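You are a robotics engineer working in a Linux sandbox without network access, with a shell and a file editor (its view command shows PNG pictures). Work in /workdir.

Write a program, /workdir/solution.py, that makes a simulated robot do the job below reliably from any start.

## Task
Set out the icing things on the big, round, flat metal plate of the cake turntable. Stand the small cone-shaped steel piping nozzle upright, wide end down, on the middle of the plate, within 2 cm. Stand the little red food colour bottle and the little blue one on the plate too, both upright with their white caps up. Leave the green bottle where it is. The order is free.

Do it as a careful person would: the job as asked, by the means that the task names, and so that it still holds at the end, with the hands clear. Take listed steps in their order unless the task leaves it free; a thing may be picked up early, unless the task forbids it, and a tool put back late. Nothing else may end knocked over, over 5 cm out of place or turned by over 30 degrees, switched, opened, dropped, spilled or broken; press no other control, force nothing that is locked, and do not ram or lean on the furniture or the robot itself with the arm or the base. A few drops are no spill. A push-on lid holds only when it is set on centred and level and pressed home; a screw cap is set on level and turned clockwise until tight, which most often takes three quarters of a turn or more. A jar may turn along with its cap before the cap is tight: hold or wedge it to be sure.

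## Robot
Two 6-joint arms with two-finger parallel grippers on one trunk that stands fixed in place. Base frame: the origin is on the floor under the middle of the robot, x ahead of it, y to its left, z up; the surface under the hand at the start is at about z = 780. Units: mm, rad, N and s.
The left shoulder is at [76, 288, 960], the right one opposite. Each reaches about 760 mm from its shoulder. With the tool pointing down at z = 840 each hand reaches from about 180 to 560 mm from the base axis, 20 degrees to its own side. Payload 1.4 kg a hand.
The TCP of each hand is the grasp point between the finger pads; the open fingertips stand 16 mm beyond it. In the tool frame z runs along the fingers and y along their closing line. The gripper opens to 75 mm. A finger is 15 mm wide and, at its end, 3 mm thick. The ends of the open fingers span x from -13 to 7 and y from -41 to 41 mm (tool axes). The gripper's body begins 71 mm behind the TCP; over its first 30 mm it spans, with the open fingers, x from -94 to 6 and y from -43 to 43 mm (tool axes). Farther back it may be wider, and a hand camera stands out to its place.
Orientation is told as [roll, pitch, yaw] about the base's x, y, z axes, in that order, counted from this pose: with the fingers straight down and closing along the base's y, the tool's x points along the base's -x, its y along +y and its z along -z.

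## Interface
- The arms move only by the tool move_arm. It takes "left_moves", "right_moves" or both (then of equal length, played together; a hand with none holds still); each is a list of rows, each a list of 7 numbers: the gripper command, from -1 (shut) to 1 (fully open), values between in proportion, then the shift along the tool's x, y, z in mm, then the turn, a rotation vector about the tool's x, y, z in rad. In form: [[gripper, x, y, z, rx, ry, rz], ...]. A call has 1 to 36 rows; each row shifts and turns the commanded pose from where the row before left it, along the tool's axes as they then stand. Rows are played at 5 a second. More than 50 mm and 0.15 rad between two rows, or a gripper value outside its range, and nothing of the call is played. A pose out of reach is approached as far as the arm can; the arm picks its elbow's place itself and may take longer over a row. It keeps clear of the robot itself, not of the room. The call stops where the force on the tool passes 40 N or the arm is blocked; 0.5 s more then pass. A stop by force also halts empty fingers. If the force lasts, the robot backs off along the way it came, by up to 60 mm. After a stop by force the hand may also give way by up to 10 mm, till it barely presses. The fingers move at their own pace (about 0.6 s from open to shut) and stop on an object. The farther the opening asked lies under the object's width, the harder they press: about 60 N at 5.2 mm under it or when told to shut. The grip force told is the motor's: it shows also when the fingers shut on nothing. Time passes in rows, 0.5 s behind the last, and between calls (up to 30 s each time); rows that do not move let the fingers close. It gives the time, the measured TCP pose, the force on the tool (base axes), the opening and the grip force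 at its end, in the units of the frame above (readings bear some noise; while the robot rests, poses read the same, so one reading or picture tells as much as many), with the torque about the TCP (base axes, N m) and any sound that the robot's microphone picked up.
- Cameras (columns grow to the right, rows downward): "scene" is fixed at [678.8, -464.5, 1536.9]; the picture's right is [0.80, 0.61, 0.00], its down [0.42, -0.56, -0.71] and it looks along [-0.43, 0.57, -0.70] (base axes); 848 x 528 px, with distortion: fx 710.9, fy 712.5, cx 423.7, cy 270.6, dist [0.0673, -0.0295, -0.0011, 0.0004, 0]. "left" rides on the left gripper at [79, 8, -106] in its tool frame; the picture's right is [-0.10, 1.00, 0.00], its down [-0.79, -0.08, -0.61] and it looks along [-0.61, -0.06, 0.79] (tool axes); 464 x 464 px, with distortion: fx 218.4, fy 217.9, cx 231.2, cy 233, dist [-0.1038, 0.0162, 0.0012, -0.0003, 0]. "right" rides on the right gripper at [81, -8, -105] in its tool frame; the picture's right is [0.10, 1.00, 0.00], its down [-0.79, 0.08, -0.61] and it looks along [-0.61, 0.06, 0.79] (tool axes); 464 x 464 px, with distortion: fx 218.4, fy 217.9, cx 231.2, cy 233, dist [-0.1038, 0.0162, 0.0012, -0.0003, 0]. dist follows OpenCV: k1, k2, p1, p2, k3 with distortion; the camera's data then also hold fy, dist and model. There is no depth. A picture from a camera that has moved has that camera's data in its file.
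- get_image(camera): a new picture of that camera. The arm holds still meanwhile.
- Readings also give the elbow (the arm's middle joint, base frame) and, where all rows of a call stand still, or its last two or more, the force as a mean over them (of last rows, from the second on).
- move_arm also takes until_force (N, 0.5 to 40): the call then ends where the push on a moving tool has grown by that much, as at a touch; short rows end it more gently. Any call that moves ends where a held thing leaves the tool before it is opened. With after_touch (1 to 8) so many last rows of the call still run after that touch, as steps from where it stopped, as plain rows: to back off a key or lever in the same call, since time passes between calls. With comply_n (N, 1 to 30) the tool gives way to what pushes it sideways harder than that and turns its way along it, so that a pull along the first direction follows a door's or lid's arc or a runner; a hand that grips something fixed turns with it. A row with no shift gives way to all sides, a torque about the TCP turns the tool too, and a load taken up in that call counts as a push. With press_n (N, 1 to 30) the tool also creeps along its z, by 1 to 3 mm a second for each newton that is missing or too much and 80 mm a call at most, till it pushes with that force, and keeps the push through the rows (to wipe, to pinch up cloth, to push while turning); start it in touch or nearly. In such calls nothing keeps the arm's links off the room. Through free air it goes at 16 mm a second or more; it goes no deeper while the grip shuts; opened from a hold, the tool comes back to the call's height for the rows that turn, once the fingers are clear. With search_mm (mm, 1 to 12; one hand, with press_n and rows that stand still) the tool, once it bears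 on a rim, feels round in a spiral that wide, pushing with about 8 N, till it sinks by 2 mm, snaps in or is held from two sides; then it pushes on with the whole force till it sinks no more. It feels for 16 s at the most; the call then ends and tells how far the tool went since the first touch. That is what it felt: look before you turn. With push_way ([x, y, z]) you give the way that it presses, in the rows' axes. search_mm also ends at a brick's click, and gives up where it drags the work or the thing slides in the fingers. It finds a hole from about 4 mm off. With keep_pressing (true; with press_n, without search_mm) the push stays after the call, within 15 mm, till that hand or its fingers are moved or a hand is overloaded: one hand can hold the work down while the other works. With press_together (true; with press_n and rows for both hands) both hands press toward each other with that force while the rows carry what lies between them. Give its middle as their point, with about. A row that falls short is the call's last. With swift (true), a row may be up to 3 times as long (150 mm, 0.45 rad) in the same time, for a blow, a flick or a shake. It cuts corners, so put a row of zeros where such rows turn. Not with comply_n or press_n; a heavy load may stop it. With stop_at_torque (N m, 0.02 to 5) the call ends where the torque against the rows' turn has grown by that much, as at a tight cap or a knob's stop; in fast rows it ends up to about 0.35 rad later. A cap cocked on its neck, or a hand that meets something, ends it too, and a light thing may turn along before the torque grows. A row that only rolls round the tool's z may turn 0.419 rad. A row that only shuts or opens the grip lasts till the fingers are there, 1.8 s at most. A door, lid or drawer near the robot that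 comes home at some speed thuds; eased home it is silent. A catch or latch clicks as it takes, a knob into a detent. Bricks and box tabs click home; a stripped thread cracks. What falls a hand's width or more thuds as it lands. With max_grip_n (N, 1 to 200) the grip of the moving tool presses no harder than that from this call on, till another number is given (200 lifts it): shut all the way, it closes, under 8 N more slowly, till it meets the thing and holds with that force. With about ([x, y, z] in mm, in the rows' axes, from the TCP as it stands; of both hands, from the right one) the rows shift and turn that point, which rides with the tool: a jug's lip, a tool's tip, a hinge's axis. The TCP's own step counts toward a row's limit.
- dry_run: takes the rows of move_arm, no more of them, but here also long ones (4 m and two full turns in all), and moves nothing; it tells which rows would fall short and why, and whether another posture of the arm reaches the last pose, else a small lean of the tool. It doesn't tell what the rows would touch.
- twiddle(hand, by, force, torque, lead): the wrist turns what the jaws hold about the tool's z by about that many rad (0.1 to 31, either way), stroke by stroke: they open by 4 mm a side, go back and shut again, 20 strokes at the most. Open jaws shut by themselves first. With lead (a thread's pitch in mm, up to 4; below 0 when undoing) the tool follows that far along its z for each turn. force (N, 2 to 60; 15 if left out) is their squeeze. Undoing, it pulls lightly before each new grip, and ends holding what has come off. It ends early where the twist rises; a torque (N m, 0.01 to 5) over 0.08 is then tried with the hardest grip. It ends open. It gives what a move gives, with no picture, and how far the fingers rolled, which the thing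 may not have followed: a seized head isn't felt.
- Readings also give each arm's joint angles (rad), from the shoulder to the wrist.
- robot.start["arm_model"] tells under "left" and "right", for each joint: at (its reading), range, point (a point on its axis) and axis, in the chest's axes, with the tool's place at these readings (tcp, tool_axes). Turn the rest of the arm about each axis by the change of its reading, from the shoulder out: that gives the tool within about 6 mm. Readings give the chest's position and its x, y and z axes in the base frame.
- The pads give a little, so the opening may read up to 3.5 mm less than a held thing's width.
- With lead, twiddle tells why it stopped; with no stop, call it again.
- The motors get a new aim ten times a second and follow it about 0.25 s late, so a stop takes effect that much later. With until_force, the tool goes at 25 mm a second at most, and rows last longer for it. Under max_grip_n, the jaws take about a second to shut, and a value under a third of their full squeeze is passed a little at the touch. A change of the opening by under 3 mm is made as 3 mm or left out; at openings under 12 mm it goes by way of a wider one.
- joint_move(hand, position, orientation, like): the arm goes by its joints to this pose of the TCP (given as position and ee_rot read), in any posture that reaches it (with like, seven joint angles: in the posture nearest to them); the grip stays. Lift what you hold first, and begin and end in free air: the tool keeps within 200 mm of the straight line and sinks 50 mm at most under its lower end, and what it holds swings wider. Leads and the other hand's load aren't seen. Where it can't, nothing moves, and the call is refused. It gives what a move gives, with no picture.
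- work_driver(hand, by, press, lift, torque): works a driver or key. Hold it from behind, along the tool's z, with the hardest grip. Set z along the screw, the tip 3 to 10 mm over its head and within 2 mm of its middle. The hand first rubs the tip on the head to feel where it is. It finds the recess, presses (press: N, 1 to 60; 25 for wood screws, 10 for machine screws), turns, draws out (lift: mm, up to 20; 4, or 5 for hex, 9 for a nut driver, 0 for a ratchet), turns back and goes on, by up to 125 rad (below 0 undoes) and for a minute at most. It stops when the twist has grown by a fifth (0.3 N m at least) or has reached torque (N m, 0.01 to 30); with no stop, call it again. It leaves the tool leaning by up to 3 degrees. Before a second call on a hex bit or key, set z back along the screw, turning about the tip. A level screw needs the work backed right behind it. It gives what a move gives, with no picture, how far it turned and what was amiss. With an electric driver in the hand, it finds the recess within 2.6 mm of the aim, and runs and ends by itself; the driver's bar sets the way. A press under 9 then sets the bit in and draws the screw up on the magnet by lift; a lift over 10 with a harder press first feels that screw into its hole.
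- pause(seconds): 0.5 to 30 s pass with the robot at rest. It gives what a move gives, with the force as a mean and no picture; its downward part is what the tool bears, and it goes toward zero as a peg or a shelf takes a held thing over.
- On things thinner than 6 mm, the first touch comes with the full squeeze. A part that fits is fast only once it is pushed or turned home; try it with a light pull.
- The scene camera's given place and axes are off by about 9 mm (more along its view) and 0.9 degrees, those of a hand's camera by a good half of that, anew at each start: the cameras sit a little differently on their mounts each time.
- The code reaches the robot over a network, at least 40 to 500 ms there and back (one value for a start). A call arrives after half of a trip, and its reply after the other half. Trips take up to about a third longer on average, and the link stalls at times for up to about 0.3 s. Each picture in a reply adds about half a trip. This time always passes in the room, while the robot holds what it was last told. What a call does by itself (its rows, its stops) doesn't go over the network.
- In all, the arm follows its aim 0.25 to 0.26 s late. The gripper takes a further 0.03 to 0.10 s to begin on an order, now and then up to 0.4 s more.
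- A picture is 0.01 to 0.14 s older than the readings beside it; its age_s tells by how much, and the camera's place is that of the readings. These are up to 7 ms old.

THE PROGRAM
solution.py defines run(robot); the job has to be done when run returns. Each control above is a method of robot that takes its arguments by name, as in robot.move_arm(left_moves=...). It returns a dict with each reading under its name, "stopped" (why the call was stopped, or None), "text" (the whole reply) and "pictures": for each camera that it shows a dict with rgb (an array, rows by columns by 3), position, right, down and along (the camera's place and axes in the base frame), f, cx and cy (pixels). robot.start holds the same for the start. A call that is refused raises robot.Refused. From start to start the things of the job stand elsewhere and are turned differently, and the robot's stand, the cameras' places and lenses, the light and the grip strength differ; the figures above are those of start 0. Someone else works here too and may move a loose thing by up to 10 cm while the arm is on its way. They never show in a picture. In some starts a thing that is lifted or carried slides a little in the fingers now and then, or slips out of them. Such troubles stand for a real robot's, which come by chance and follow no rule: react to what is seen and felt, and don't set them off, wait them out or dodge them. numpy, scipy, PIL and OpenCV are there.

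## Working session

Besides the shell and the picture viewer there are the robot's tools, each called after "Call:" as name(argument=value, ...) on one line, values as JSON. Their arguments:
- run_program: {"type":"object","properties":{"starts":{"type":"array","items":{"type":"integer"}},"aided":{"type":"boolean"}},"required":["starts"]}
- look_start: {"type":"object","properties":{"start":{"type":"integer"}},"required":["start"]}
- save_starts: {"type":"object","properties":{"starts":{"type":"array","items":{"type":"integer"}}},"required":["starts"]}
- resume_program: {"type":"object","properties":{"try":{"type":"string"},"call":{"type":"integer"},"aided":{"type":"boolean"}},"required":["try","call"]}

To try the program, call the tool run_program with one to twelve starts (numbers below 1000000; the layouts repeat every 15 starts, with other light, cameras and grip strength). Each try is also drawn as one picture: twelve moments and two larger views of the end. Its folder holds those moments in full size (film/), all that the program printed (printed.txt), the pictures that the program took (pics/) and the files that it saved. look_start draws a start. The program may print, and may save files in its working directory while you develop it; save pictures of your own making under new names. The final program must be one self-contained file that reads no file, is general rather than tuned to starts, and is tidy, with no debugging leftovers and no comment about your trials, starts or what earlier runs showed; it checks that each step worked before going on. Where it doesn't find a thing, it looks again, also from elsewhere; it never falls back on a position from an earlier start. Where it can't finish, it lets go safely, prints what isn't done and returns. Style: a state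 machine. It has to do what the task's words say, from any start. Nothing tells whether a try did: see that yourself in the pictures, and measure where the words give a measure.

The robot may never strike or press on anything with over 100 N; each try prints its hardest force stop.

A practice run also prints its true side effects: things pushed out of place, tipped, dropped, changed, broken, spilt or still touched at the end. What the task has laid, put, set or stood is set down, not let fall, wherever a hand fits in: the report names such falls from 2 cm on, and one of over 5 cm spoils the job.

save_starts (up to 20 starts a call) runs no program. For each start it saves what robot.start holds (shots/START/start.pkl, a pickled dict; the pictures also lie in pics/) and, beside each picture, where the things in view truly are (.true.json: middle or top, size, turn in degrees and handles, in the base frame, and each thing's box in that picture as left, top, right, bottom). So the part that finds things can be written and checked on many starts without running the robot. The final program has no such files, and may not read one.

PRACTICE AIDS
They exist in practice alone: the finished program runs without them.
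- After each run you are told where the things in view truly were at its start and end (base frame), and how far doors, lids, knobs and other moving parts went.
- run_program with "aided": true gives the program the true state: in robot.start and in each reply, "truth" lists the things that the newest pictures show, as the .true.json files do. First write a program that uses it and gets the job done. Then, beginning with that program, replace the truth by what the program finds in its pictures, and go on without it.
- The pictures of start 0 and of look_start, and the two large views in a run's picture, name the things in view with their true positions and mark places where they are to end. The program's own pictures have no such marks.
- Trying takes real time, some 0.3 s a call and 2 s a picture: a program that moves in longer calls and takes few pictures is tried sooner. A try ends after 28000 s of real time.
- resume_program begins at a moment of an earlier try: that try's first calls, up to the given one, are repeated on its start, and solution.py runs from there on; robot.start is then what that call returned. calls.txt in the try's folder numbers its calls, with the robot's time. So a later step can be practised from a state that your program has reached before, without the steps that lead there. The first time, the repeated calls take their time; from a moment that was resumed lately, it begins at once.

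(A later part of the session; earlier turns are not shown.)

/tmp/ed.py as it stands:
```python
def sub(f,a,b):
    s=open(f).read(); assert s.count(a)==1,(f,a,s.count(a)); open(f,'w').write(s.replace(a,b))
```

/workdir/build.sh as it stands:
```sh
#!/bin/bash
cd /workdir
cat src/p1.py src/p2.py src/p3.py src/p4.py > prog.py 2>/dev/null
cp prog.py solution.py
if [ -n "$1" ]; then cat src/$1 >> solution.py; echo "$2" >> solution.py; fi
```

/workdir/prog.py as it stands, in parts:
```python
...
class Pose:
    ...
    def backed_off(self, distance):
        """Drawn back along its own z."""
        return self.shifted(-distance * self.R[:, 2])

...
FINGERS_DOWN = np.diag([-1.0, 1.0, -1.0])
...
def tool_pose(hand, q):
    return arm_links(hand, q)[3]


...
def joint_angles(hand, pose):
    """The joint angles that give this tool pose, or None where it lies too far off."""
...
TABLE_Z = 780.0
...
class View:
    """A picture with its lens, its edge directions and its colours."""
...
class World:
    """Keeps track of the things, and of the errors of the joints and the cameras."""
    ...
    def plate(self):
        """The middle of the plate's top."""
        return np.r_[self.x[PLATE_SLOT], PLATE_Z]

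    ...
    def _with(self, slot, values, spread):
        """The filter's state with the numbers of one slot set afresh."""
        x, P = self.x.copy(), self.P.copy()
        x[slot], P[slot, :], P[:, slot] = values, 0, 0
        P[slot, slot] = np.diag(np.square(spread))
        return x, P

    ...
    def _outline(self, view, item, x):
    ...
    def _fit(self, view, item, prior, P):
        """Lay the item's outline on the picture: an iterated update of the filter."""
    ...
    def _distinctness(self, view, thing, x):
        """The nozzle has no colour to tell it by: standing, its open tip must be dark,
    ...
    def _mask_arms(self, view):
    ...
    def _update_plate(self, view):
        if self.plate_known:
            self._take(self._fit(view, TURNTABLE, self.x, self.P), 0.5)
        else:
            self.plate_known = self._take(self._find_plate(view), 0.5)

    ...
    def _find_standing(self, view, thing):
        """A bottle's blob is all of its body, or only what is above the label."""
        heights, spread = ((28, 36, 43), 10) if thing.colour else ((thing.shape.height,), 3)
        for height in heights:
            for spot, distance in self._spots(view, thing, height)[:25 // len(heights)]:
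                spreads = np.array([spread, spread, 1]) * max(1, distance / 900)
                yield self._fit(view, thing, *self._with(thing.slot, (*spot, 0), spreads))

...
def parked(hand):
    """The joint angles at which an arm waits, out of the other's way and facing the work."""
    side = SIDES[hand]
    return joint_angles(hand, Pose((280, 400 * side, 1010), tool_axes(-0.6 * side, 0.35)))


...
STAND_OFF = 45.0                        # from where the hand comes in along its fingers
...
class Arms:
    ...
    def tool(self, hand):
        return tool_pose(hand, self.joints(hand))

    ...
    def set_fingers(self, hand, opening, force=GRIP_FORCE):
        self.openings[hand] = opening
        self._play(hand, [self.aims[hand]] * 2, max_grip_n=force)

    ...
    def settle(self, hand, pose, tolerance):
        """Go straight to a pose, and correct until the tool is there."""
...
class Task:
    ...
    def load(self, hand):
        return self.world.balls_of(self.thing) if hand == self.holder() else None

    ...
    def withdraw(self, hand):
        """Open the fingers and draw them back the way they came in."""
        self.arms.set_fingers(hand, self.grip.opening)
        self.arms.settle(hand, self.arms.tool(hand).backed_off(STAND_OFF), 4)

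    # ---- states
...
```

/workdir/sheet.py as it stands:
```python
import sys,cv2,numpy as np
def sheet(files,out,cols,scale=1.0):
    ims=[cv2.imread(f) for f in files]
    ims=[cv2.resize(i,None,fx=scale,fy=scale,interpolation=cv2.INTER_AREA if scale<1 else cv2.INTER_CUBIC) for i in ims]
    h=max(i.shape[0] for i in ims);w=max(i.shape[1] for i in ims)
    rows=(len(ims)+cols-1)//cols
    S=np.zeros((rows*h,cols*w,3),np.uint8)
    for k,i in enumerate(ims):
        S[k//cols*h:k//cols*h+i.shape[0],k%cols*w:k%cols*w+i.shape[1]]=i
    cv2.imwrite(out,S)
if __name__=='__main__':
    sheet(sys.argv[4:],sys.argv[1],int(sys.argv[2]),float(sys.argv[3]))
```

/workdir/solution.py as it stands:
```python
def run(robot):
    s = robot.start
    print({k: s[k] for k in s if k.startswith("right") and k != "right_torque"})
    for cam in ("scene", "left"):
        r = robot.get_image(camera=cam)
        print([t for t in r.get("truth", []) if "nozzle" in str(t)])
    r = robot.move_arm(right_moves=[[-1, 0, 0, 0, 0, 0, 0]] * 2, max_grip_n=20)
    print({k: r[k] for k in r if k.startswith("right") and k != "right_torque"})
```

Call:
resume_program(try="025_start106", call=18, aided=true)

```text
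start 106: the program ran to its end; ended at 43 s after 3 calls; force stops 0; side effects: none; picture: runs/026_start106/film.png
truly, at the start (base frame, mm): piping nozzle middle [410.0, 34.0, 801.0], turned -93.0 degrees; cake turntable plate top top [520.0, -4.0, 874.0], turned 90.0 degrees; food colour bottle middle [428.0, -283.0, 817.0], turned -106.0 degrees; food colour bottle middle [640.0, -187.0, 817.0], turned -83.0 degrees; cake turntable plate middle [520.0, -4.0, 868.0], turned to -0.0 degrees (shut 0.0, open 360.0); dumpling wrapper press middle [545.0, 450.0, 808.0], turned -90.0 degrees; cake turntable middle [520.0, -4.0, 820.0], turned -90.0 degrees; dumpling wrapper press lever middle [691.0, 450.0, 948.0], turned to 100.0 degrees (shut 0.0, open 100.0)
truly, at the end (base frame, mm): piping nozzle middle [405.0, -43.0, 801.0], turned -85.0 degrees; cake turntable plate top top [520.0, -4.0, 874.0], turned 90.0 degrees; food colour bottle middle [428.0, -283.0, 817.0], turned -106.0 degrees; food colour bottle middle [640.0, -187.0, 817.0], turned -83.0 degrees; cake turntable middle [520.0, -4.0, 820.0], turned -90.0 degrees; cake turntable plate middle [520.0, -4.0, 868.0], turned to -0.0 degrees (shut 0.0, open 360.0); dumpling wrapper press middle [545.0, 450.0, 808.0], turned -90.0 degrees; food colour bottle middle [700.0, -244.0, 817.0], turned 90.0 degrees; dumpling wrapper press lever middle [691.0, 450.0, 948.0], turned to 100.0 degrees (shut 0.0, open 100.0)
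truly, parts that move: cake turntable plate turns from 0 (shut) to 360 (open) degrees: -0 at the start, -0 to -0 on the way, -0 at the end; dumpling wrapper press lever turns from 0 (shut) to 100 (open) degrees: 100 at the start, 100 to 100 on the way, 100 at the end
{'right_position': [402.2, 46.6, 808.9], 'right_ee_rot': [-0.04, 0.588, 2.751], 'right_force': [0.0, -0.1, -1.6], 'right_finger_gap': 49.9, 'right_gripper_force': 0.2, 'right_joint angles': [1.056, 0.88, 0.0, 1.484, 0.649, 2.149, -1.747], 'right_elbow': [170.0, -106.1, 1127.9]}
[{'name': 'piping nozzle', 'centre': [405.0, -43.0, 801.0], 'size': [25.0, 22.0, 43.0], 'yaw': -85.0, 'tilt': 0, 'foot_top_z': [780.0, 823.0]}]
[{'name': 'piping nozzle', 'centre': [405.0, -43.0, 801.0], 'size': [25.0, 22.0, 43.0], 'yaw': -85.0, 'tilt': 0, 'foot_top_z': [780.0, 823.0]}]
{'right_position': [402.4, 47.0, 809.2], 'right_ee_rot': [-0.04, 0.588, 2.752], 'right_force': [-0.5, 0.3, 0.3], 'right_mean force': [-0.23, -0.46, -0.4], 'right_finger_gap': 0.0, 'right_gripper_force': 44.4, 'right_joint angles': [1.056, 0.88, 0.0, 1.484, 0.648, 2.149, -1.749], 'right_elbow': [170.0, -106.1, 1127.9], "right joints allow a turn about the tool's z of": [3.84, -0.175]}
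```

```bash
cd /workdir && ./build.sh && P=runs/025_start106/pics; python3 sheet.py v/s106b.png 2 1.0 $P/015_scene.png $P/016_left.png
```

```text
(no output)
```

View /workdir/v/s106b.png

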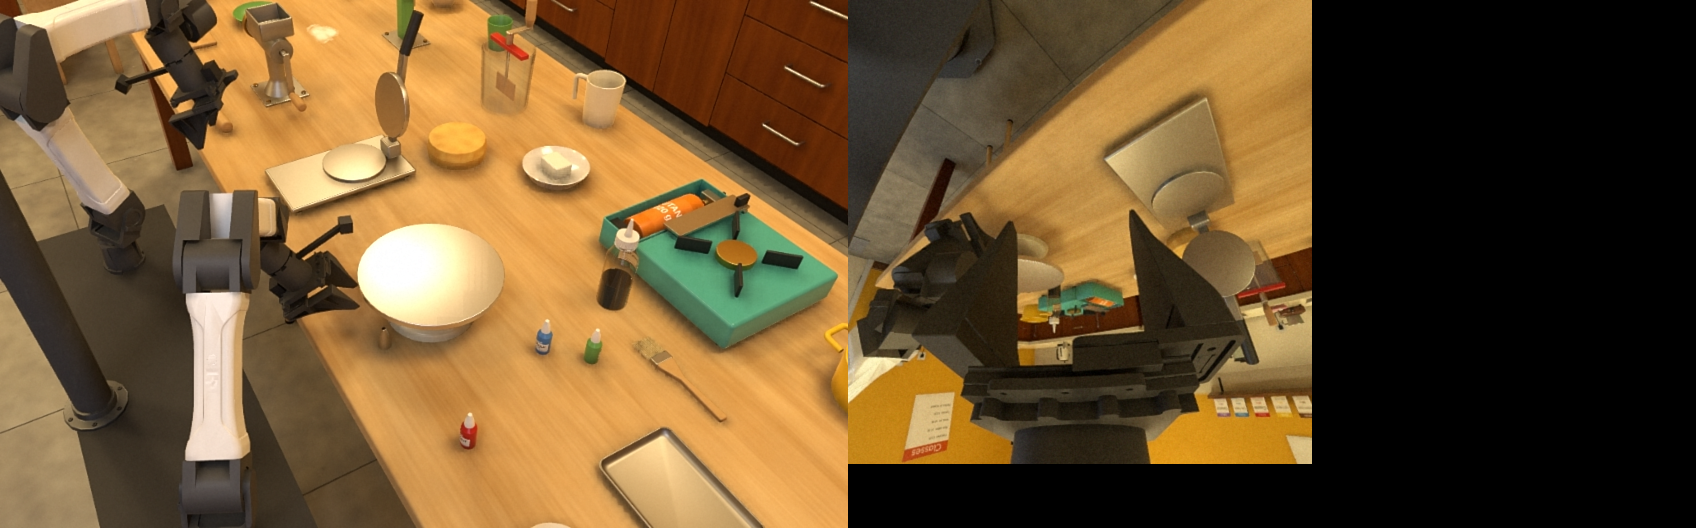

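```bash
cd /workdir && cat src/p2.py
```

```text
# ---------------------------------------------------------------- pictures

def camera_pose(picture):
    axes = np.stack([picture["right"], picture["down"], picture["along"]], axis=1)
    return Pose(picture["position"], Rotation.from_matrix(axes).as_matrix())


def colour_distance(a, b):
    """Between logarithms of colours. Brightness counts little, since shadows change it."""
    brightness = np.mean(a - b, axis=-1, keepdims=True)
    return length(a - b - 0.7 * brightness)


class View:
    """A picture with its lens, its edge directions and its colours."""

    def __init__(self, name, picture, reading):
        self.name, self.read_camera = name, camera_pose(picture)
        self.hand, self.reading = name if name in SIDES else None, reading
        if self.hand:
            self.q, self.gap = read_joints(reading, name), reading[name + "_finger_gap"]
            self.from_read_tool = tool_pose(name, self.q).inverse() @ self.read_camera
        self.focal = np.array([picture["f"], picture.get("fy", picture["f"])])
        self.centre = np.array([picture["cx"], picture["cy"]])
        self.dist = np.array(picture.get("dist", np.zeros(5)), float)

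        self.rgb = cv2.GaussianBlur(np.asarray(picture["rgb"], np.float32), (0, 0), 0.7)
        self.size = np.array(self.rgb.shape[1::-1])
        self.free = np.ones(self.rgb.shape[:2], np.uint8)   # 0 where the hand hides the view
        self.light = np.log(self.rgb.mean(axis=2) + 10)

        self.log = log = np.log(self.rgb + 20)
        du, dv = cv2.Sobel(log, cv2.CV_32F, 1, 0) / 8, cv2.Sobel(log, cv2.CV_32F, 0, 1) / 8
        uu, vv, uv = (cv2.GaussianBlur(dot(a, b), (0, 0), 0.7)
                      for a, b in ((du, du), (dv, dv), (du, dv)))
        energy = uu + vv + 0.025 ** 2
        self.edge_cos, self.edge_sin = (uu - vv) / energy, 2 * uv / energy

        red, green, blue = np.moveaxis(np.log(self.rgb + 8), 2, 0)
        warm, cool = red - green, blue - green
        self.colours = {"red": (warm > 0.75) & (red > 3.9),
                        "blue": (warm < -0.02) & (warm + cool > -0.45),
                        "green": (warm < -0.02) & (cool < -0.4)}
        self.vivid = self.colours["red"] | (warm < -0.08)   # neither white nor steel

    def project(self, points):
        """Pixels of points that are given in the camera's axes."""
        flat = np.clip(points[..., :2] / np.maximum(points[..., 2:], 1e-3), -2, 2)
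        x, y = flat[..., 0], flat[..., 1]
        k1, k2, p1, p2, k3 = self.dist
        r2 = x * x + y * y
        scale = 1 + r2 * (k1 + r2 * (k2 + r2 * k3))
        bent = np.stack([x * scale + 2 * p1 * x * y + p2 * (r2 + 2 * x * x),
                         y * scale + 2 * p2 * x * y + p1 * (r2 + 2 * y * y)], axis=-1)
        return bent * self.focal + self.centre

    def rays(self, pixels):
        """Directions of pixels in the camera's axes."""
        flat = ((np.asarray(pixels, float) - self.centre) / self.focal).reshape(-1, 1, 2)
        flat = cv2.undistortPoints(flat, np.eye(3), self.dist).reshape(-1, 2)
        return np.c_[flat, np.ones(len(flat))]

    def sample(self, image, pixels):
        index = np.clip(np.rint(pixels), 0, self.size - 1).astype(int)
        return image[index[..., 1], index[..., 0]]

    def shows(self, pixels):
        inside = np.all((pixels > 2) & (pixels < self.size - 3), axis=-1)
        return inside & (self.sample(self.free, pixels) > 0)

    def mask_balls(self, camera, centres, radii, margin):
        centres = camera.inverse()(centres)
        for centre, pixel, radius in zip(centres, self.project(centres), radii):
            if centre[2] > 0.4 * length(centre):
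                size = (radius + margin) * self.focal[0] / centre[2]
                cv2.circle(self.free, (int(pixel[0]), int(pixel[1])), int(size), 0, -1)

    def agreement(self, pixels, normals):
        """From 1 where the picture has an edge with this normal to -1 where one crosses it."""
        nu, nv = normals[..., 0], normals[..., 1]
        return (self.sample(self.edge_cos, pixels) * (nu * nu - nv * nv)
                + self.sample(self.edge_sin, pixels) * 2 * nu * nv)

    def contrast(self, outline):
        """From 0 to 1, how clearly what lies in an outline stands out from a plain ground."""
        if len(outline.pixels) < 8:
            return 0
        middle = outline.pixels.mean(axis=0)
        spokes = outline.pixels - middle
        outward = outline.normals * np.sign(dot(spokes, outline.normals))[:, None]
        around = outline.pixels + outward * (2.5 + 0.15 * length(spokes).mean())
        around = self.sample(self.log, around[self.shows(around)])
        within = self.sample(self.log, middle + np.r_[0.4 * spokes, 0.75 * spokes])
        if len(around) < 8:
            return 0
        ground = np.median(around, axis=0)
        within, around = (np.minimum(colour_distance(colours, ground) / 0.2, 1).mean()
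                          for colours in (within, around))
        return within - around

    def nearest_edges(self, pixels, normals, reach):
        """The best edge along each normal, and how far to trust it."""
        steps = np.arange(-reach - 1, reach + 1.1, 0.5)
        line = (pixels[:, None] + steps[:, None] * normals[:, None]).astype(np.float32)
        shades = cv2.remap(self.rgb, line[..., 0], line[..., 1], cv2.INTER_LINEAR,
                           borderMode=cv2.BORDER_REPLICATE)
        slope = length(shades[:, 2:] - shades[:, :-2])
        before, at, after, steps = slope[:, :-2], slope[:, 1:-1], slope[:, 2:], steps[2:-2]
        merit = (((at >= before) & (at >= after)) * np.sqrt(np.minimum(at, 30))
                 * np.exp(-0.5 * (steps / reach) ** 2))
        best = merit.argmax(axis=1)
        before, at, after, merit = (a[np.arange(len(best)), best]
                                    for a in (before, at, after, merit))
        offset = steps[best] + 0.25 * np.clip(
            (before - after) / (before - 2 * at + after - 1e-6), -1, 1)
        return pixels + offset[:, None] * normals, np.minimum(at / 8, 1) * (merit > 0)


def silhouette(profile, eye, count):
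    """Points and tangents round a convex round part, as seen from the eye, in its own axes."""
    points = np.concatenate([radius * ring(48) + height * UP for radius, height in profile])
    along = points.mean(axis=0) - eye
    across = np.linalg.svd(along[None])[2][1:]
    depths = np.maximum((points - eye) @ along / length(along), 1)
    flat = (points - eye) @ across.T / depths[:, None]
    hull = cv2.convexHull(np.float32(1000 * flat), returnPoints=False)[:, 0]
    hull = np.append(hull, hull[0])
    way = np.r_[0, np.cumsum(length(np.diff(flat[hull], axis=0)))]

    def at(shares):
        return np.stack([np.interp(shares % 1 * way[-1], way, axis) for axis in points[hull].T], 1)

    shares = np.arange(count) / count
    return at(shares), at(shares + 0.005) - at(shares - 0.005)


def nozzle_outline(eye):
    """The more it is seen from above, the more its wall mirrors the floor and its hole counts."""
    tip = NOZZLE.height * UP
    slant = math.acos((eye - tip)[2] / length(eye - tip))
    out = ring(max(0, round(60 * (1 - slant / 0.7))))
    points, tangents = silhouette(NOZZLE.profiles[0], eye, 36)
    return np.r_[points, tip + NOZZLE_HOLE * out], np.r_[tangents, np.cross(UP, out)]


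def bottle_outline(eye):
    body, cap = BOTTLE.profiles
    (low, low_way), (high, high_way) = silhouette(body, eye, 34), silhouette(cap, eye, 16)
    neck = cap[0][1]
    keep = np.r_[low[:, 2] < neck - 2, high[:, 2] > neck + 2]
    return np.r_[low, high][keep], np.r_[low_way, high_way][keep]


def turntable_outline(eye):
    """The plate's two rims and the near side of the foot, from the axis at z = 0."""
    out = ring(72)
    tangents = np.cross(UP, out)
    near = out @ eye > PLATE_RADIUS + 20
    circles = [(PLATE_RADIUS, PLATE_Z, near | (eye[2] > PLATE_Z + 15)),
               (PLATE_RADIUS, PLATE_UNDERSIDE_Z, near & (np.arange(72) % 2 == 0)),
               (FOOT_RADIUS, TABLE_Z, near & (np.arange(72) % 2 == 0))]
    return (np.concatenate([radius * out[keep] + z * UP for radius, z, keep in circles]),
            np.concatenate([tangents[keep] for _, _, keep in circles]))


def fingers_outline(gap):
    points, tangents = [], []
    for side in (1, -1):
        corners = on_finger(FINGER_OUTLINE, side, gap)
        for start, end in zip(corners, corners[1:]):
            count = math.ceil(length(end - start) / 6)
            points += [start + (k + 0.5) / count * (end - start) for k in range(count)]
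            tangents += [end - start] * count
    return np.array(points), np.array(tangents)


def hand_parts(gap):
    """Corners of convex parts that cover the hand, in tool axes."""
    sections = [grid((edge, 6), (0, thickness), (z,)) for z, edge, thickness in FINGER_SECTIONS]
    return ([on_finger(np.r_[lower, upper], side, gap)
             for lower, upper in zip(sections, sections[1:]) for side in (1, -1)]
            + [grid((-94, 7), (-46, 46), (-101, -57)), grid((-74, -14), (-30, 30), (-150, -100))])


# ---------------------------------------------------------------- what is where

TURNTABLE, FINGERS = "turntable", "fingers"
JOINT_SLOTS = {"left": slice(0, 6), "right": slice(6, 12)}
CAMERA_SLOTS = {"left": slice(12, 18), "right": slice(18, 24), "scene": slice(24, 30)}
PLATE_SLOT = slice(30, 32)
JOINT_ERRORS = (0.012, 0.018, 0.016, 0.035, 0.025, 0.045)
JOINT_DRIFT = (0.004, 0.004, 0.004, 0.006, 0.006, 0.006)
HAND_CAMERA_ERRORS = (3, 3, 7, 0.006, 0.006, 0.006)
SCENE_CAMERA_ERRORS = (6, 6, 13, 0.011, 0.011, 0.011)
TRACK_SCORE, FIND_SCORE = 0.4, 0.45
FARTHEST_MOVE = 130
SEEING_RANGE = 450      # of a hand's camera, for the nozzle
WORK_AREA = (np.array([200.0, -520.0]), np.array([900.0, 520.0]))
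SEARCH_HEIGHT = 12
SEARCH_OFFSETS = grid(np.arange(-330, 331, 30), np.arange(-420, 421, 30),
                      np.array([TABLE_Z - PLATE_Z, 0]) + SEARCH_HEIGHT)


@dataclass
class Fit:
    """An outline laid on a picture, and the filter's state if it is accepted."""
    score: float
    x: np.ndarray
    P: np.ndarray


@dataclass
class Outline:
    """The points of an item's outline that a view shows, in the item's own axes."""
    points: np.ndarray
    pixels: np.ndarray
    normals: np.ndarray
    share: float        # of the whole outline


class World:
    """Keeps track of the things, and of the errors of the joints and the cameras."""

    def __init__(self, start):
        self.nozzle = Thing("piping nozzle", NOZZLE, None, slice(32, 35))
        self.red = Thing("red bottle", BOTTLE, "red", slice(35, 38))
        self.blue = Thing("blue bottle", BOTTLE, "blue", slice(38, 41))
        self.green = Thing("green bottle", BOTTLE, "green", slice(41, 44))
        self.things = [self.red, self.blue, self.green, self.nozzle]
        self.plate_known = False
        self.x = np.zeros(44)
        self.P = np.diag(np.square(np.r_[JOINT_ERRORS * 2, HAND_CAMERA_ERRORS * 2,
                                         SCENE_CAMERA_ERRORS, np.ones(14)]))
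        self.mounts = {hand: read_pose(start, hand).inverse() @ camera_pose(start["pictures"][hand])
                       for hand in SIDES}
        self.last_q = {hand: read_joints(start, hand) for hand in SIDES}
        self.finger_fits = dict.fromkeys(SIDES, 0)
        self.unseen = np.ones(len(SEARCH_OFFSETS))  # how far each spot has escaped the cameras
        self.shunned = []                           # tool poses at which something went wrong
        self.phantoms = []                          # spots of finds that a second look disproved

    # ---- poses

    @property
    def plate(self):
        """The middle of the plate's top."""
        return np.r_[self.x[PLATE_SLOT], PLATE_Z]

    def joint_errors(self, hand):
        return self.x[JOINT_SLOTS[hand]]

    def joints(self, hand, reading):
        """The true joint angles at a reading."""
        return read_joints(reading, hand) + self.joint_errors(hand)

    def pose_of(self, thing, x=None):
        """The pose of a thing's base; in tool axes while it is held."""
        a, b, angle = (self.x if x is None else x)[thing.slot]
        if thing.posture == "held":
            return Pose((a, 0, b), rot_y(angle))
        if thing.posture == "lying":
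            return thing.shape.lying_pose(np.array([a, b, thing.floor]), angle)
        return Pose((a, b, thing.floor))

    def middle_of(self, thing):
        return self.pose_of(thing)(thing.shape.height / 2 * UP)

    def balls_of(self, thing):
        return thing.shape.balls_at(self.pose_of(thing))

    def resting(self):
        return [thing for thing in self.things if thing.posture in ("standing", "lying")]

    def camera(self, view, x):
        """Where the camera of a view truly was, and its tool, if it rides on one."""
        error = x[CAMERA_SLOTS[view.name]]
        error = Pose(error[:3], rot_x(error[3]) @ rot_y(error[4]) @ rot_z(error[5]))
        if not view.hand:
            return view.read_camera @ error, None
        seat = tool_pose(view.hand, view.q + x[JOINT_SLOTS[view.hand]]) @ view.from_read_tool
        return seat @ error, seat @ self.mounts[view.hand].inverse()

    def _frames(self, view, item, x):
        """The poses of an item and of the camera that sees it."""
        camera, tool = self.camera(view, x)
        if item is FINGERS:
            return tool, camera
        if item is TURNTABLE:
            return Pose(np.r_[x[PLATE_SLOT], 0]), camera
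        pose = self.pose_of(item, x)
        return (tool @ pose if item.posture == "held" else pose), camera

    def _pixels(self, view, item, points, x):
        pose, camera = self._frames(view, item, x)
        return view.project((camera.inverse() @ pose)(points))

    # ---- the filter

    def _with(self, slot, values, spread):
        """The filter's state with the numbers of one slot set afresh."""
        x, P = self.x.copy(), self.P.copy()
        x[slot], P[slot, :], P[:, slot] = values, 0, 0
        P[slot, slot] = np.diag(np.square(spread))
        return x, P

    def put(self, thing, pose, floor):
        """Note that a thing was stood down at this pose."""
        thing.posture, thing.floor, thing.hand = "standing", floor, None
        thing.sightings, thing.last_place, thing.dropped = 1, pose.p, False
        self.x, self.P = self._with(thing.slot, (pose.p[0], pose.p[1], 0), (4, 4, 1))

    def hold(self, thing, hand, tool):
        """Note that the hand has shut on a thing, with its tool at this pose."""
        held = tool.inverse() @ self.pose_of(thing)
        thing.posture, thing.hand = "held", hand
        angle = math.atan2(held.R[0, 2], held.R[2, 2])
        self.x, self.P = self._with(thing.slot, (held.p[0], held.p[2], angle), (1, 1, 0.02))

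    def feel(self, thing, gap):
        """The fingers have closed further: a held thing has slid to where it is this wide."""
        slide = thing.shape.height_at(gap) - self._gripped_at(thing)
        self.P = self._loosened(thing)
< truncated lines 323-441 >
...p.diag(1 / (weights + 1e-6)))
            x = prior + gain @ (misses + H @ (x - prior))
        after = P - gain @ H @ P
        return Fit(self._score(view, item, x), x, (after + after.T) / 2)

    def _score(self, view, item, x):
        """How well the picture bears out that the item is where the state has it, up to 1."""
        outline = self._outline(view, item, x)
        if len(outline.points) < 10:
            return 0
        score = view.agreement(outline.pixels, outline.normals).mean()
        if item is FINGERS or item is TURNTABLE:
            return score
        return score * self._likeness(view, item, x)

    def _likeness(self, view, thing, x):
        """Whether a bottle has its colour, though not on its cap, and the nozzle has none."""
        pose, camera = self._frames(view, thing, x)
        facing = heading(azimuth(pose.inverse()(camera.p)))

        def share(mask, heights, radius):
            points = np.array(heights)[:, None] * UP + radius * facing
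            pixels = self._pixels(view, thing, points, x)
            shown = view.shows(pixels) | (thing.posture == "held")
            pixels = pixels[shown & ~self.hidden(thing, pose(points), camera.p)]
            return view.sample(mask, pixels).mean() if len(pixels) else 0

        if thing.colour:
            return (min(1, 1.6 * share(view.colours[thing.colour], (4, 8, 33, 36, 39, 42), 10))
                    * (1 - share(view.vivid, (60, 64, 68), 0)))
        return 1 - share(view.vivid, (6, 12, 18, 24), 0)

    def _distinctness(self, view, thing, x):
        """The nozzle has no colour to tell it by: standing, its open tip must be dark,
        and lying, it must stand out from the ground."""
        if thing.colour:
            return 1
        if thing.posture == "lying":
            return np.clip(0.3 + 1.4 * view.contrast(self._outline(view, thing, x)), 0, 1)
        tip = 0.9 * ring(8) + (NOZZLE.height - 0.5) * UP
        wall = 5.5 * ring(8) + 24 * UP
        tip, wall = (view.sample(view.light, self._pixels(view, thing, points, x))
                     for points in (tip, wall))
        return min(1, 0.4 + np.median(wall) - tip.min())

    # ---- taking in a picture

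    def update(self, view):
        """Take in a picture, and tell which things it showed."""
        if view.hand:
            self._update_hand(view)
        self._mask_arms(view)
        seen = set()
        for thing in self.things:
            if thing.posture == "held":
                if thing.hand == view.hand and self._track_held(view, thing):
                    seen.add(thing)
                self._mask_held(view, thing)
        self._update_plate(view)
        if not self.plate_known:
            return seen
        seen |= {thing for thing in self.resting() if self._track(view, thing)}
        for thing in self.things:
            if thing not in seen and thing.posture != "held":
                missed = self._should_show(view, thing)
                if self._find(view, thing, anywhere=missed or not thing.sightings):
                    seen.add(thing)
                elif missed:
                    self.doubt(thing)
        for thing in seen:
            thing.sightings += 1
            if thing.sightings > 1 and thing.posture != "held":
                thing.last_place = self.pose_of(thing).p
        self._update_unseen(view)
        return seen

    def _update_unseen(self, view):
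        camera, spots = self.camera(view, self.x)[0], self.plate + SEARCH_OFFSETS
        ahead = camera.inverse()(spots)
        self.unseen[(ahead[:, 2] > 0.7 * length(ahead)) & (length(ahead) < SEEING_RANGE - 50)
                    & view.shows(view.project(ahead)) & ~self.hidden(None, spots, camera.p)] *= 0.15

    def _update_hand(self, view):
        """The joints' errors change with the posture; the fingers tell how the camera sits."""
        hand, slot = view.hand, JOINT_SLOTS[view.hand]
        travel = min(length(view.q - self.last_q[hand]), 1.5)
        self.P[slot, slot] += np.diag(np.square(JOINT_DRIFT)) * (0.1 + travel)
        self.last_q[hand] = view.q
        if self.finger_fits[hand] < 3 and view.gap > 70:
            self.finger_fits[hand] += self._take(self._fit(view, FINGERS, self.x, self.P), 0.5)

    def _mask_arms(self, view):
        camera, _ = self.camera(view, self.x)
        for hand in SIDES:
            gap = view.reading[hand + "_finger_gap"]
            if hand == view.hand:
                for part in hand_parts(gap):
                    corners = np.int32(np.rint(self._pixels(view, FINGERS, part, self.x)))
                    cv2.fillConvexPoly(view.free, cv2.convexHull(corners), 0)
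            else:
                balls = arm_balls(hand, self.joints(hand, view.reading), gap)
                view.mask_balls(camera, *balls, margin=8)
        view.free = cv2.erode(view.free, np.ones((5, 5), np.uint8))

    def _mask_held(self, view, thing):
        tool = tool_pose(thing.hand, self.joints(thing.hand, view.reading))
        balls = thing.shape.balls_at(tool @ self.pose_of(thing))
        view.mask_balls(self.camera(view, self.x)[0], *balls, margin=4)

    def _update_plate(self, view):
        if self.plate_known:
            self._take(self._fit(view, TURNTABLE, self.x, self.P), 0.5)
        else:
            self.plate_known = self._take(self._find_plate(view), 0.5)

    def _take(self, fit, least):
        """Accept a fit if it scores more than this, and tell whether it did."""
        if fit.score > least:
            self._accept(fit)
        return bool(fit.score > least)

    def _track(self, view, thing):
        """Look for a thing where it is thought to be."""
        if self._outline(view, thing, self.x).share < 0.4:
            return False
        fit = self._fit(view, thing, self.x, self.P)
        if thing.posture == "lying" and thing.sightings < 2:
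            fit.score *= self._distinctness(view, thing, fit.x)
        return self._take(fit, TRACK_SCORE)

    def _track_held(self, view, thing):
        """Look for a held thing where it sat, and then ever further from there."""
        best = self._fit(view, thing, self.x, self.P)
        for looseness in (1, 2.5):
            if looseness == 1 or best.score < 0.5:
                slid = self._fit(view, thing, self.x, self._loosened(thing, looseness))
                if slid.score > best.score + 0.12 and self._fills_gap(thing, slid.x, view.gap):
                    best = slid
        return self._take(best, TRACK_SCORE)

    def _gripped_at(self, thing, x=None):
        """How high the fingertips are on a held thing."""
        return self.pose_of(thing, x).inverse()(TIP_CORNERS)[:, 2].min()

    def _fills_gap(self, thing, x, gap):
        """Whether a held thing is as wide at the fingertips as they are apart."""
        height, width_at = self._gripped_at(thing, x), thing.shape.width_at
        return height > -10 and width_at(height + 4) - 2.5 < gap < width_at(height - 4) + 2.5

    def _loosened(self, thing, looseness=1):
        """The filter's spread if a held thing has slid, or has swung round the pads."""
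        pose = self.pose_of(thing)
        along, arm = pose.R[:, 2], pose.p - PAD
        ways = np.array([(6 * along[0], 6 * along[2], 0), (1.5 * along[2], -1.5 * along[0], 0),
                         (0.15 * arm[2], -0.15 * arm[0], 0.15)])
        P = self.P.copy()
        P[thing.slot, thing.slot] += looseness ** 2 * ways.T @ ways
        return P

    def _should_show(self, view, thing):
        """Whether a picture must have shown a thing, if it is where it is thought to be."""
        if thing.posture is None or not view.hand:
            return False
        pose, camera = self._frames(view, thing, self.x)
        return length(pose.p - camera.p) < 380 and self._outline(view, thing, self.x).share > 0.75

    def _find(self, view, thing, anywhere):
        """Look for a thing all over a picture, or as far as someone may have moved it."""
        before, place = (thing.posture, thing.floor), self.x[thing.slot][:2]
        postures = ("standing", "lying") if thing.may_lie and anywhere else ("standing",)
        best, least = None, FIND_SCORE if anywhere else FIND_SCORE + 0.15
        for thing.posture, thing.floor in itertools.product(postures, (TABLE_Z, PLATE_Z)):
            finder = self._find_lying if thing.posture == "lying" else self._find_standing
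            for fit in finder(view, thing):
                moved = length(fit.x[thing.slot][:2] - place)
                score = (fit.score * self._distinctness(view, thing, fit.x)
                         - self._surprise(thing, fit.x))
                if (score > least and (anywhere or 15 < moved < FARTHEST_MOVE)
                        and self._is_credible(view, thing, fit.x)):
                    best, least = (thing.posture, thing.floor, fit), score
        thing.posture, thing.floor = best[:2] if best else before
        if best:
            thing.sightings = 0
            self._accept(best[2])
        return bool(best)

    def _surprise(self, thing, x):
        """What is taken off the score of a find for being in an unlikely place."""
        middle = self.pose_of(thing, x)(thing.shape.height / 2 * UP)
        way = 0 if thing.colour else length((middle - self.expected_place(thing))[:2])
        return (max(0, way - 150) / 1200
                + 0.12 * sum(length(middle - phantom) < 25 for phantom in self.phantoms))

    def _is_credible(self, view, thing, x):
        """Whether enough of a thing shows, and it doesn't lie within something else."""
        centres, radii = thing.shape.balls_at(self.pose_of(thing, x))
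        for other in self.resting():
            if other is not thing and other.sightings > 1:
                if np.min(cdist(self.balls_of(other)[0], centres) - radii) < 5:
                    return False
        least = 0.88 if thing.posture == "lying" and not thing.colour else 0.5
        return (self.may_rest_at(centres.mean(axis=0), thing.floor)
                and self._outline(view, thing, x).share > least)

    def _find_plate(self, view):
        camera, _ = self.camera(view, self.x)
        xs, ys = (np.arange(low + 100, high - 100, 4) for low, high in zip(*WORK_AREA))
        spots = grid(xs, ys, (PLATE_Z,))
        rim = spots[:, None] + PLATE_RADIUS * ring(40)
        pixels = view.project(camera.inverse()(rim))
        way = np.roll(pixels, 1, axis=1) - np.roll(pixels, -1, axis=1)
        normals = way[..., ::-1] * (1, -1) / (length(way)[..., None] + 1e-9)
        scores = (view.agreement(pixels, normals) * view.shows(pixels)).mean(axis=1)
        fits = []
        for _ in range(3):
            spot = spots[scores.argmax()]
            scores[length(spots - spot) < 40] = -1
            fit = self._fit(view, TURNTABLE, *self._with(PLATE_SLOT, spot[:2], (20, 20)))
            if self._outline(view, TURNTABLE, fit.x).share > 0.4:
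                fits.append(fit)
        return max(fits, key=lambda fit: fit.score, default=Fit(0, self.x, self.P))

    def _blobs(self, view, thing):
        """Pixels that may show a thing, the likeliest first: a bottle's colour,
        the dark hole of the standing nozzle, the steel of the lying one."""
        if thing.colour:
            mask = cv2.morphologyEx(np.uint8(view.colours[thing.colour]) * view.free,
                                    cv2.MORPH_CLOSE, np.ones((3, 3), np.uint8))
            _, _, stats, middles = cv2.connectedComponentsWithStats(mask)
            areas = stats[1:, cv2.CC_STAT_AREA]
            return middles[1:][np.argsort(-areas)][:np.sum(areas > 15)]
        if thing.posture == "standing":
            kernel = cv2.getStructuringElement(cv2.MORPH_ELLIPSE, (11, 11))
            odd, blur = cv2.morphologyEx(view.light, cv2.MORPH_BLACKHAT, kernel), 1
        else:
            ground = np.log(cv2.medianBlur(np.uint8(view.rgb), 45) + np.float32(20))
            odd, blur = np.minimum(colour_distance(view.log, ground), 0.5), 3
        odd = cv2.GaussianBlur(odd, (0, 0), blur) * view.free
        peaks = (odd == cv2.dilate(odd, np.ones((4 * blur + 3,) * 2))) & (odd > 0.15)
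        rows, columns = np.nonzero(peaks)
        return np.c_[columns, rows][np.argsort(-odd[rows, columns])]

    def may_rest_at(self, spot, floor):
        radius = length(spot[:2] - self.x[PLATE_SLOT])
        if floor == PLATE_Z:
            return radius < PLATE_RADIUS
        return (FOOT_RADIUS < radius < 480 and np.all(spot[:2] > WORK_AREA[0])
                and np.all(spot[:2] < WORK_AREA[1]))

    def _spots(self, view, thing, height):
        """Where the blobs lie if they are this high over the floor, and how far off that is."""
        camera, blobs = self.camera(view, self.x)[0], self._blobs(view, thing)
        if not len(blobs) or camera.p[2] < thing.floor + height:
            return []
        rays = view.rays(blobs) @ camera.R.T
        rays = rays[rays[:, 2] < -0.05]
        spots = camera.p + rays * (thing.floor + height - camera.p[2]) / rays[:, 2:]
        return [(spot[:2], length(spot - camera.p))
                for spot in spots if self.may_rest_at(spot, thing.floor)]

    def _find_standing(self, view, thing):
        """A bottle's blob is all of its body, or only what is above the label."""
        heights, spread = ((28, 36, 43), 10) if thing.colour else ((thing.shape.height,), 3)
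        for height in heights:
            for spot, distance in self._spots(view, thing, height)[:25 // len(heights)]:
                spreads = np.array([spread, spread, 1]) * max(1, distance / 900)
                yield self._fit(view, thing, *self._with(thing.slot, (*spot, 0), spreads))

    def _find_lying(self, view, thing):
        """Try all azimuths on a grid round each blob, and fit the best of these."""
        farthest, most = (1500, 3) if thing.colour else (SEEING_RANGE, 30)
        spots = [spot for spot, distance in self._spots(view, thing, 12) if distance < farthest]
        shifts = grid(*[np.arange(-21, 22, 2.5)] * 2)
        guesses, x = [], self.x.copy()
        for spot, angle in itertools.product(spots[:most], np.arange(24) * np.pi / 12):
            x[thing.slot] = (*(spot - 20 * heading(angle)[:2]), angle)
            outline = self._outline(view, thing, x)
            if outline.share > (0.4 if thing.colour else 0.7):
                slopes = self._slopes(view, thing, outline.points, x, [thing.slot])
                pixels = outline.pixels + np.einsum(
                    "nci,si->snc", slopes[..., thing.slot][..., :2], shifts)
                scores = (view.agreement(pixels, outline.normals) * view.shows(pixels)).mean(axis=1)
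                x[thing.slot][:2] += shifts[scores.argmax()]
                looks = self._likeness(view, thing, x) * self._distinctness(view, thing, x)
                guesses.append((scores.max() * looks, *x[thing.slot]))
        for _, *guess in sorted(guesses, reverse=True)[:6]:
            yield self._fit(view, thing, *self._with(thing.slot, guess, (3, 3, 0.12)))
```

```bash
cd /workdir && sed -n 320,445p src/p2.py; cat > /tmp/t106.py <<'E'
import sys, json; sys.path.insert(0,'/workdir')
from prog import *
from PIL import Image
np.set_printoptions(precision=2, suppress=True)
P='runs/025_start106/pics/'
def pic(n):
    d=json.load(open(P+n+'.json')); d['rgb']=np.array(Image.open(P+n+'.png').convert('RGB')); return d
def rd(ql,qr):
    r={}
    for h,q in (('left',ql),('right',qr)):
        t=tool_pose(h,q); r[h+'_position']=t.p; r[h+'_ee_rot']=Rotation.from_matrix(t.R@FINGERS_DOWN.T).as_euler('xyz'); r[h+'_joint angles']=list(np.insert(q,2,0)); r[h+'_finger_gap']=50
    return r
qr=np.array([1.056,0.88,1.484,0.649,2.149,-1.747]); qr=joint_angles('right',tool_pose('right',qr).backed_off(45))
r=rd(parked('left'),qr); r['pictures']={c:pic('000_'+c) for c in ('left','right','scene')}
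w=World(r); v=View('scene',pic('015_scene'),r); w._mask_arms(v); w._update_plate(v); print(w.plate)
n=w.nozzle; n.posture='standing'; n.floor=TABLE_Z
for fit in w._find_standing(v,n):
    if fit.score>0.25: print(fit.x[n.slot][:2], round(fit.score,2), round(w._distinctness(v,n,fit.x),2), w._outline(v,n,fit.x).share)
x,Pp=w._with(n.slot,(410+w.plate[0]-520,34+w.plate[1]+4,0),(2,2,1)); print('old share', w._outline(v,n,x).share, w._fit(v,n,x,Pp).score)
E
python3 /tmp/t106.py
```

```text
        """The fingers have closed further: a held thing has slid to where it is this wide."""
        slide = thing.shape.height_at(gap) - self._gripped_at(thing)
        self.P = self._loosened(thing)
        self.x[thing.slot][:2] = self.pose_of(thing).backed_off(max(slide, 0)).p[::2]

    def lose(self, thing, last_place):
        """Note that it isn't known where a thing is."""
        thing.posture, thing.hand, thing.sightings, thing.last_place = None, None, 0, last_place
        self.unseen[:] = 1

    def doubt(self, thing):
        """A picture has failed to show a thing; the second time, it counts as lost."""
        if thing.sightings:
            thing.sightings = 0
        elif thing.posture and length(self.pose_of(thing).p - self.expected_place(thing)) < 20:
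            self.lose(thing, thing.last_place)
        elif thing.posture:
            self.phantoms.append(self.middle_of(thing))
            thing.posture = None

    def expected_place(self, thing):
        """Where a thing was last known to be, or else on the robot's side of the turntable."""
        return self.plate - (60, 0, 0) if thing.last_place is None else thing.last_place

    def likeliest_spot(self, thing):
        """Where a lost thing is best looked for next. Each call tells of another spot."""
        spots, near = self.plate + SEARCH_OFFSETS, self.expected_place(thing)
        chances = (self.unseen * np.exp(-length((spots - near)[:, :2]) / 100)
                   * [self.may_rest_at(spot, spot[2] - SEARCH_HEIGHT) for spot in spots])
        best = np.argmax(chances * (np.exp(-cdist(spots, spots) / 50) @ chances))
        self.unseen[length(spots - spots[best]) < 50] *= 0.3
        return spots[best]

    def _accept(self, fit):
        self.x, self.P = fit.x, fit.P

    def hidden(self, item, points, eye):
        """Which points the turntable or another thing hides from the eye."""
        sight = eye - points
        hidden = np.zeros(len(points), bool)
        if self.plate_known:
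            for radius, low, high in TURNTABLE_DISCS[:1 if item is TURNTABLE else None]:
                shares = (np.linspace(low, high, 5)[:, None] - points[:, 2]) / (sight[:, 2] + 1e-9)
                over = length((points + shares[..., None] * sight)[..., :2] - self.x[PLATE_SLOT])
                hidden |= np.any((shares > 0.02) & (shares < 1) & (over < radius + 2), axis=0)
        for other in self.resting():
            if other is not item:
                centres, radii = self.balls_of(other)
                offsets = centres[:, None] - points
                share = dot(offsets, sight) / dot(sight, sight)
                missed = length(offsets - share[..., None] * sight)
                hidden |= np.any((share > 0) & (share < 1) & (missed < radii[:, None]), axis=0)
        return hidden

    def _outline(self, view, item, x):
        pose, camera = self._frames(view, item, x)
        eye = pose.inverse()(camera.p)
        if item is FINGERS:
            points, tangents = fingers_outline(view.gap)
        elif item is TURNTABLE:
            points, tangents = turntable_outline(eye)
        else:
            points, tangents = bottle_outline(eye) if item.colour else nozzle_outline(eye)
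        into_camera = camera.inverse() @ pose
        pixels = view.project(into_camera(points))
        way = view.project(into_camera(points + 0.01 * tangents)) - pixels
        normals = way[:, ::-1] * (1, -1) / (length(way)[:, None] + 1e-12)
        keep = np.ones(len(points), bool)
        if item is not FINGERS:
            keep = view.shows(pixels) & (into_camera(points)[:, 2] > 40)
            if item is not TURNTABLE and item.posture == "held":
                ahead, aside, _ = self.pose_of(item, x)(points).T
                keep |= (ahead > 4) | (np.abs(aside) < view.gap / 2 - 1)
            keep &= ~self.hidden(item, pose(points), camera.p)
        return Outline(points[keep], pixels[keep], normals[keep], keep.mean() if len(keep) else 0)

    def _slopes(self, view, item, points, x, slots=None):
        """How the pixels of the points move with each number of the filter."""
        if not slots:
            slots = [CAMERA_SLOTS[view.name]] + ([JOINT_SLOTS[view.hand]] if view.hand else [])
            if item is not FINGERS:
                slots.append(PLATE_SLOT if item is TURNTABLE else item.slot)
        pixels = self._pixels(view, item, points, x)
        slopes = np.zeros((len(points), 2, len(x)))
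        for index in np.r_[tuple(slots)]:
            nudged = x.copy()
            nudged[index] += 1e-4
            slopes[..., index] = (self._pixels(view, item, points, nudged) - pixels) / 1e-4
        return slopes

    def _search(self, view, item, x, P):
        """The state, among the likely ones, that lays the item's outline best on edges."""
        outline = self._outline(view, item, x)
        if len(outline.points) < 8:
            return x
        slopes = self._slopes(view, item, outline.points, x)
        root = np.linalg.cholesky(P + 1e-12 * np.eye(len(x)))
        across = np.einsum("nc,nci->ni", outline.normals, slopes) @ root
        _, sizes, modes = np.linalg.svd(across, full_matrices=False)
        sizes = sizes[:4] / math.sqrt(len(across))
        counts = np.minimum(np.round(3 * sizes / 0.9), (16, 16, 5, 2)).astype(int)
        sigmas = grid(*(np.linspace(-3, 3, 2 * n + 1) * (n > 0) for n in counts))
        sigmas = sigmas[length(sigmas) < 3.6]
        changes = sigmas @ (root @ modes[:4].T).T
        pixels = outline.pixels + np.tensordot(changes, slopes, axes=(1, 2))
        scores = (view.agreement(pixels, outline.normals)
                  * (item is FINGERS or view.shows(pixels))).mean(axis=1)
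        return x + changes[np.argmax(scores - 0.005 * dot(sigmas, sigmas))]

    def _fit(self, view, item, prior, P):
        """Lay the item's outline on the picture: an iterated update of the filter."""
        x = self._search(view, item, prior, P)
        for reach in (4, 3, 2, 2):
            outline = self._outline(view, item, x)
            if len(outline.points) < 10:
                return Fit(0, prior, P)
            edges, trust = view.nearest_edges(outline.pixels, outline.normals, reach)
            misses = dot(edges - outline.pixels, outline.normals)
            slopes = self._slopes(view, item, outline.points, x)
            H = np.einsum("nc,nci->ni", outline.normals, slopes)
            weights = trust / (1 + (2.5 * misses / reach) ** 2) / (0.5 ** 2 * max(1, len(H) / 20))
            gain = P @ H.T @ np.linalg.inv(H @ P @ H.T + np.diag(1 / (weights + 1e-6)))
            x = prior + gain @ (misses + H @ (x - prior))
        after = P - gain @ H @ P
        return Fit(self._score(view, item, x), x, (after + after.T) / 2)

[520.8   -7.82 874.  ]
[271.87  42.15] 0.28 0.35 1.0
[295.79  50.42] 0.26 0.42 1.0
[403.95  71.84] 0.54 0.4 0.3611111111111111
[ 662.31 -434.35] 0.36 0.76 1.0
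[ 677.11 -434.39] 0.42 0.76 1.0
[382.54  19.66] 0.27 0.33 1.0
[ 416.48 -315.57] 0.35 0.78 1.0
[316.15  47.69] 0.29 0.37 1.0
old share 0.5833333333333334 0.5617194674545462
```

```bash
cd /workdir && python3 - <<'E'
import sys; sys.path.insert(0,'/tmp')
from ed import sub
sub('src/p4.py','''        """Open the fingers and draw them back the way they came in."""
        self.arms.set_fingers(hand, self.grip.opening)
        self.arms.settle(hand, self.arms.tool(hand).backed_off(STAND_OFF), 4)
''','''        """Open the fingers and draw them back the way they came in, as far as the arm can."""
        self.arms.set_fingers(hand, self.grip.opening)
        for pose in map(self.arms.tool(hand).backed_off, np.linspace(STAND_OFF, 10, 6)):
            if joint_angles(hand, pose) is not None:
                self.arms.settle(hand, pose, 4)
                return
''')
E
./build.sh && awk 'length>100' prog.py; python3 -m pyflakes solution.py 2>&1 | head; cat smoke.py | head -50
```

```text
python3.13: No module named pyflakes
import pickle,sys,os,time
src=open('solution.py').read(); G={'__name__':'sol'}; exec(compile(src,'solution.py','exec'),G)
import numpy as np
from scipy.spatial.transform import Rotation
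st=pickle.load(open(f'shots/{sys.argv[1]}/start.pkl','rb'))
class Fake:
    class Refused(Exception): pass
    start=st
    def __init__(s): s.r={k:v for k,v in st.items() if k!='pictures'}; s.r['stopped']=None; s.n=0
    def get_image(s,camera): return dict(s.r,pictures={camera:st['pictures'][camera]})
    def move_arm(s,left_moves=None,right_moves=None,**k):
        s.n+=1
        h='left' if left_moves else 'right'; rows=left_moves or right_moves; r=dict(s.r)
        P=G['tool_pose'](h,G['read_joints'](r,h))
        for g,x,y,z,a,b,c in rows:
            assert np.linalg.norm([x,y,z])<50 and np.linalg.norm([a,b,c])<.15,(x,y,z,a,b,c)
            P=P@G['Pose']((x,y,z),Rotation.from_rotvec([a,b,c]).as_matrix())
        q=G['joint_angles'](h,P)
        if q is not None: r[h+'_joint angles']=list(np.insert(q,2,0)); r[h+'_position']=list(P.p)
        r[h+'_finger_gap']=max(16,(g+1)*37.5); s.r=r; return r
os.chdir('/tmp'); G['run'](Fake())
```

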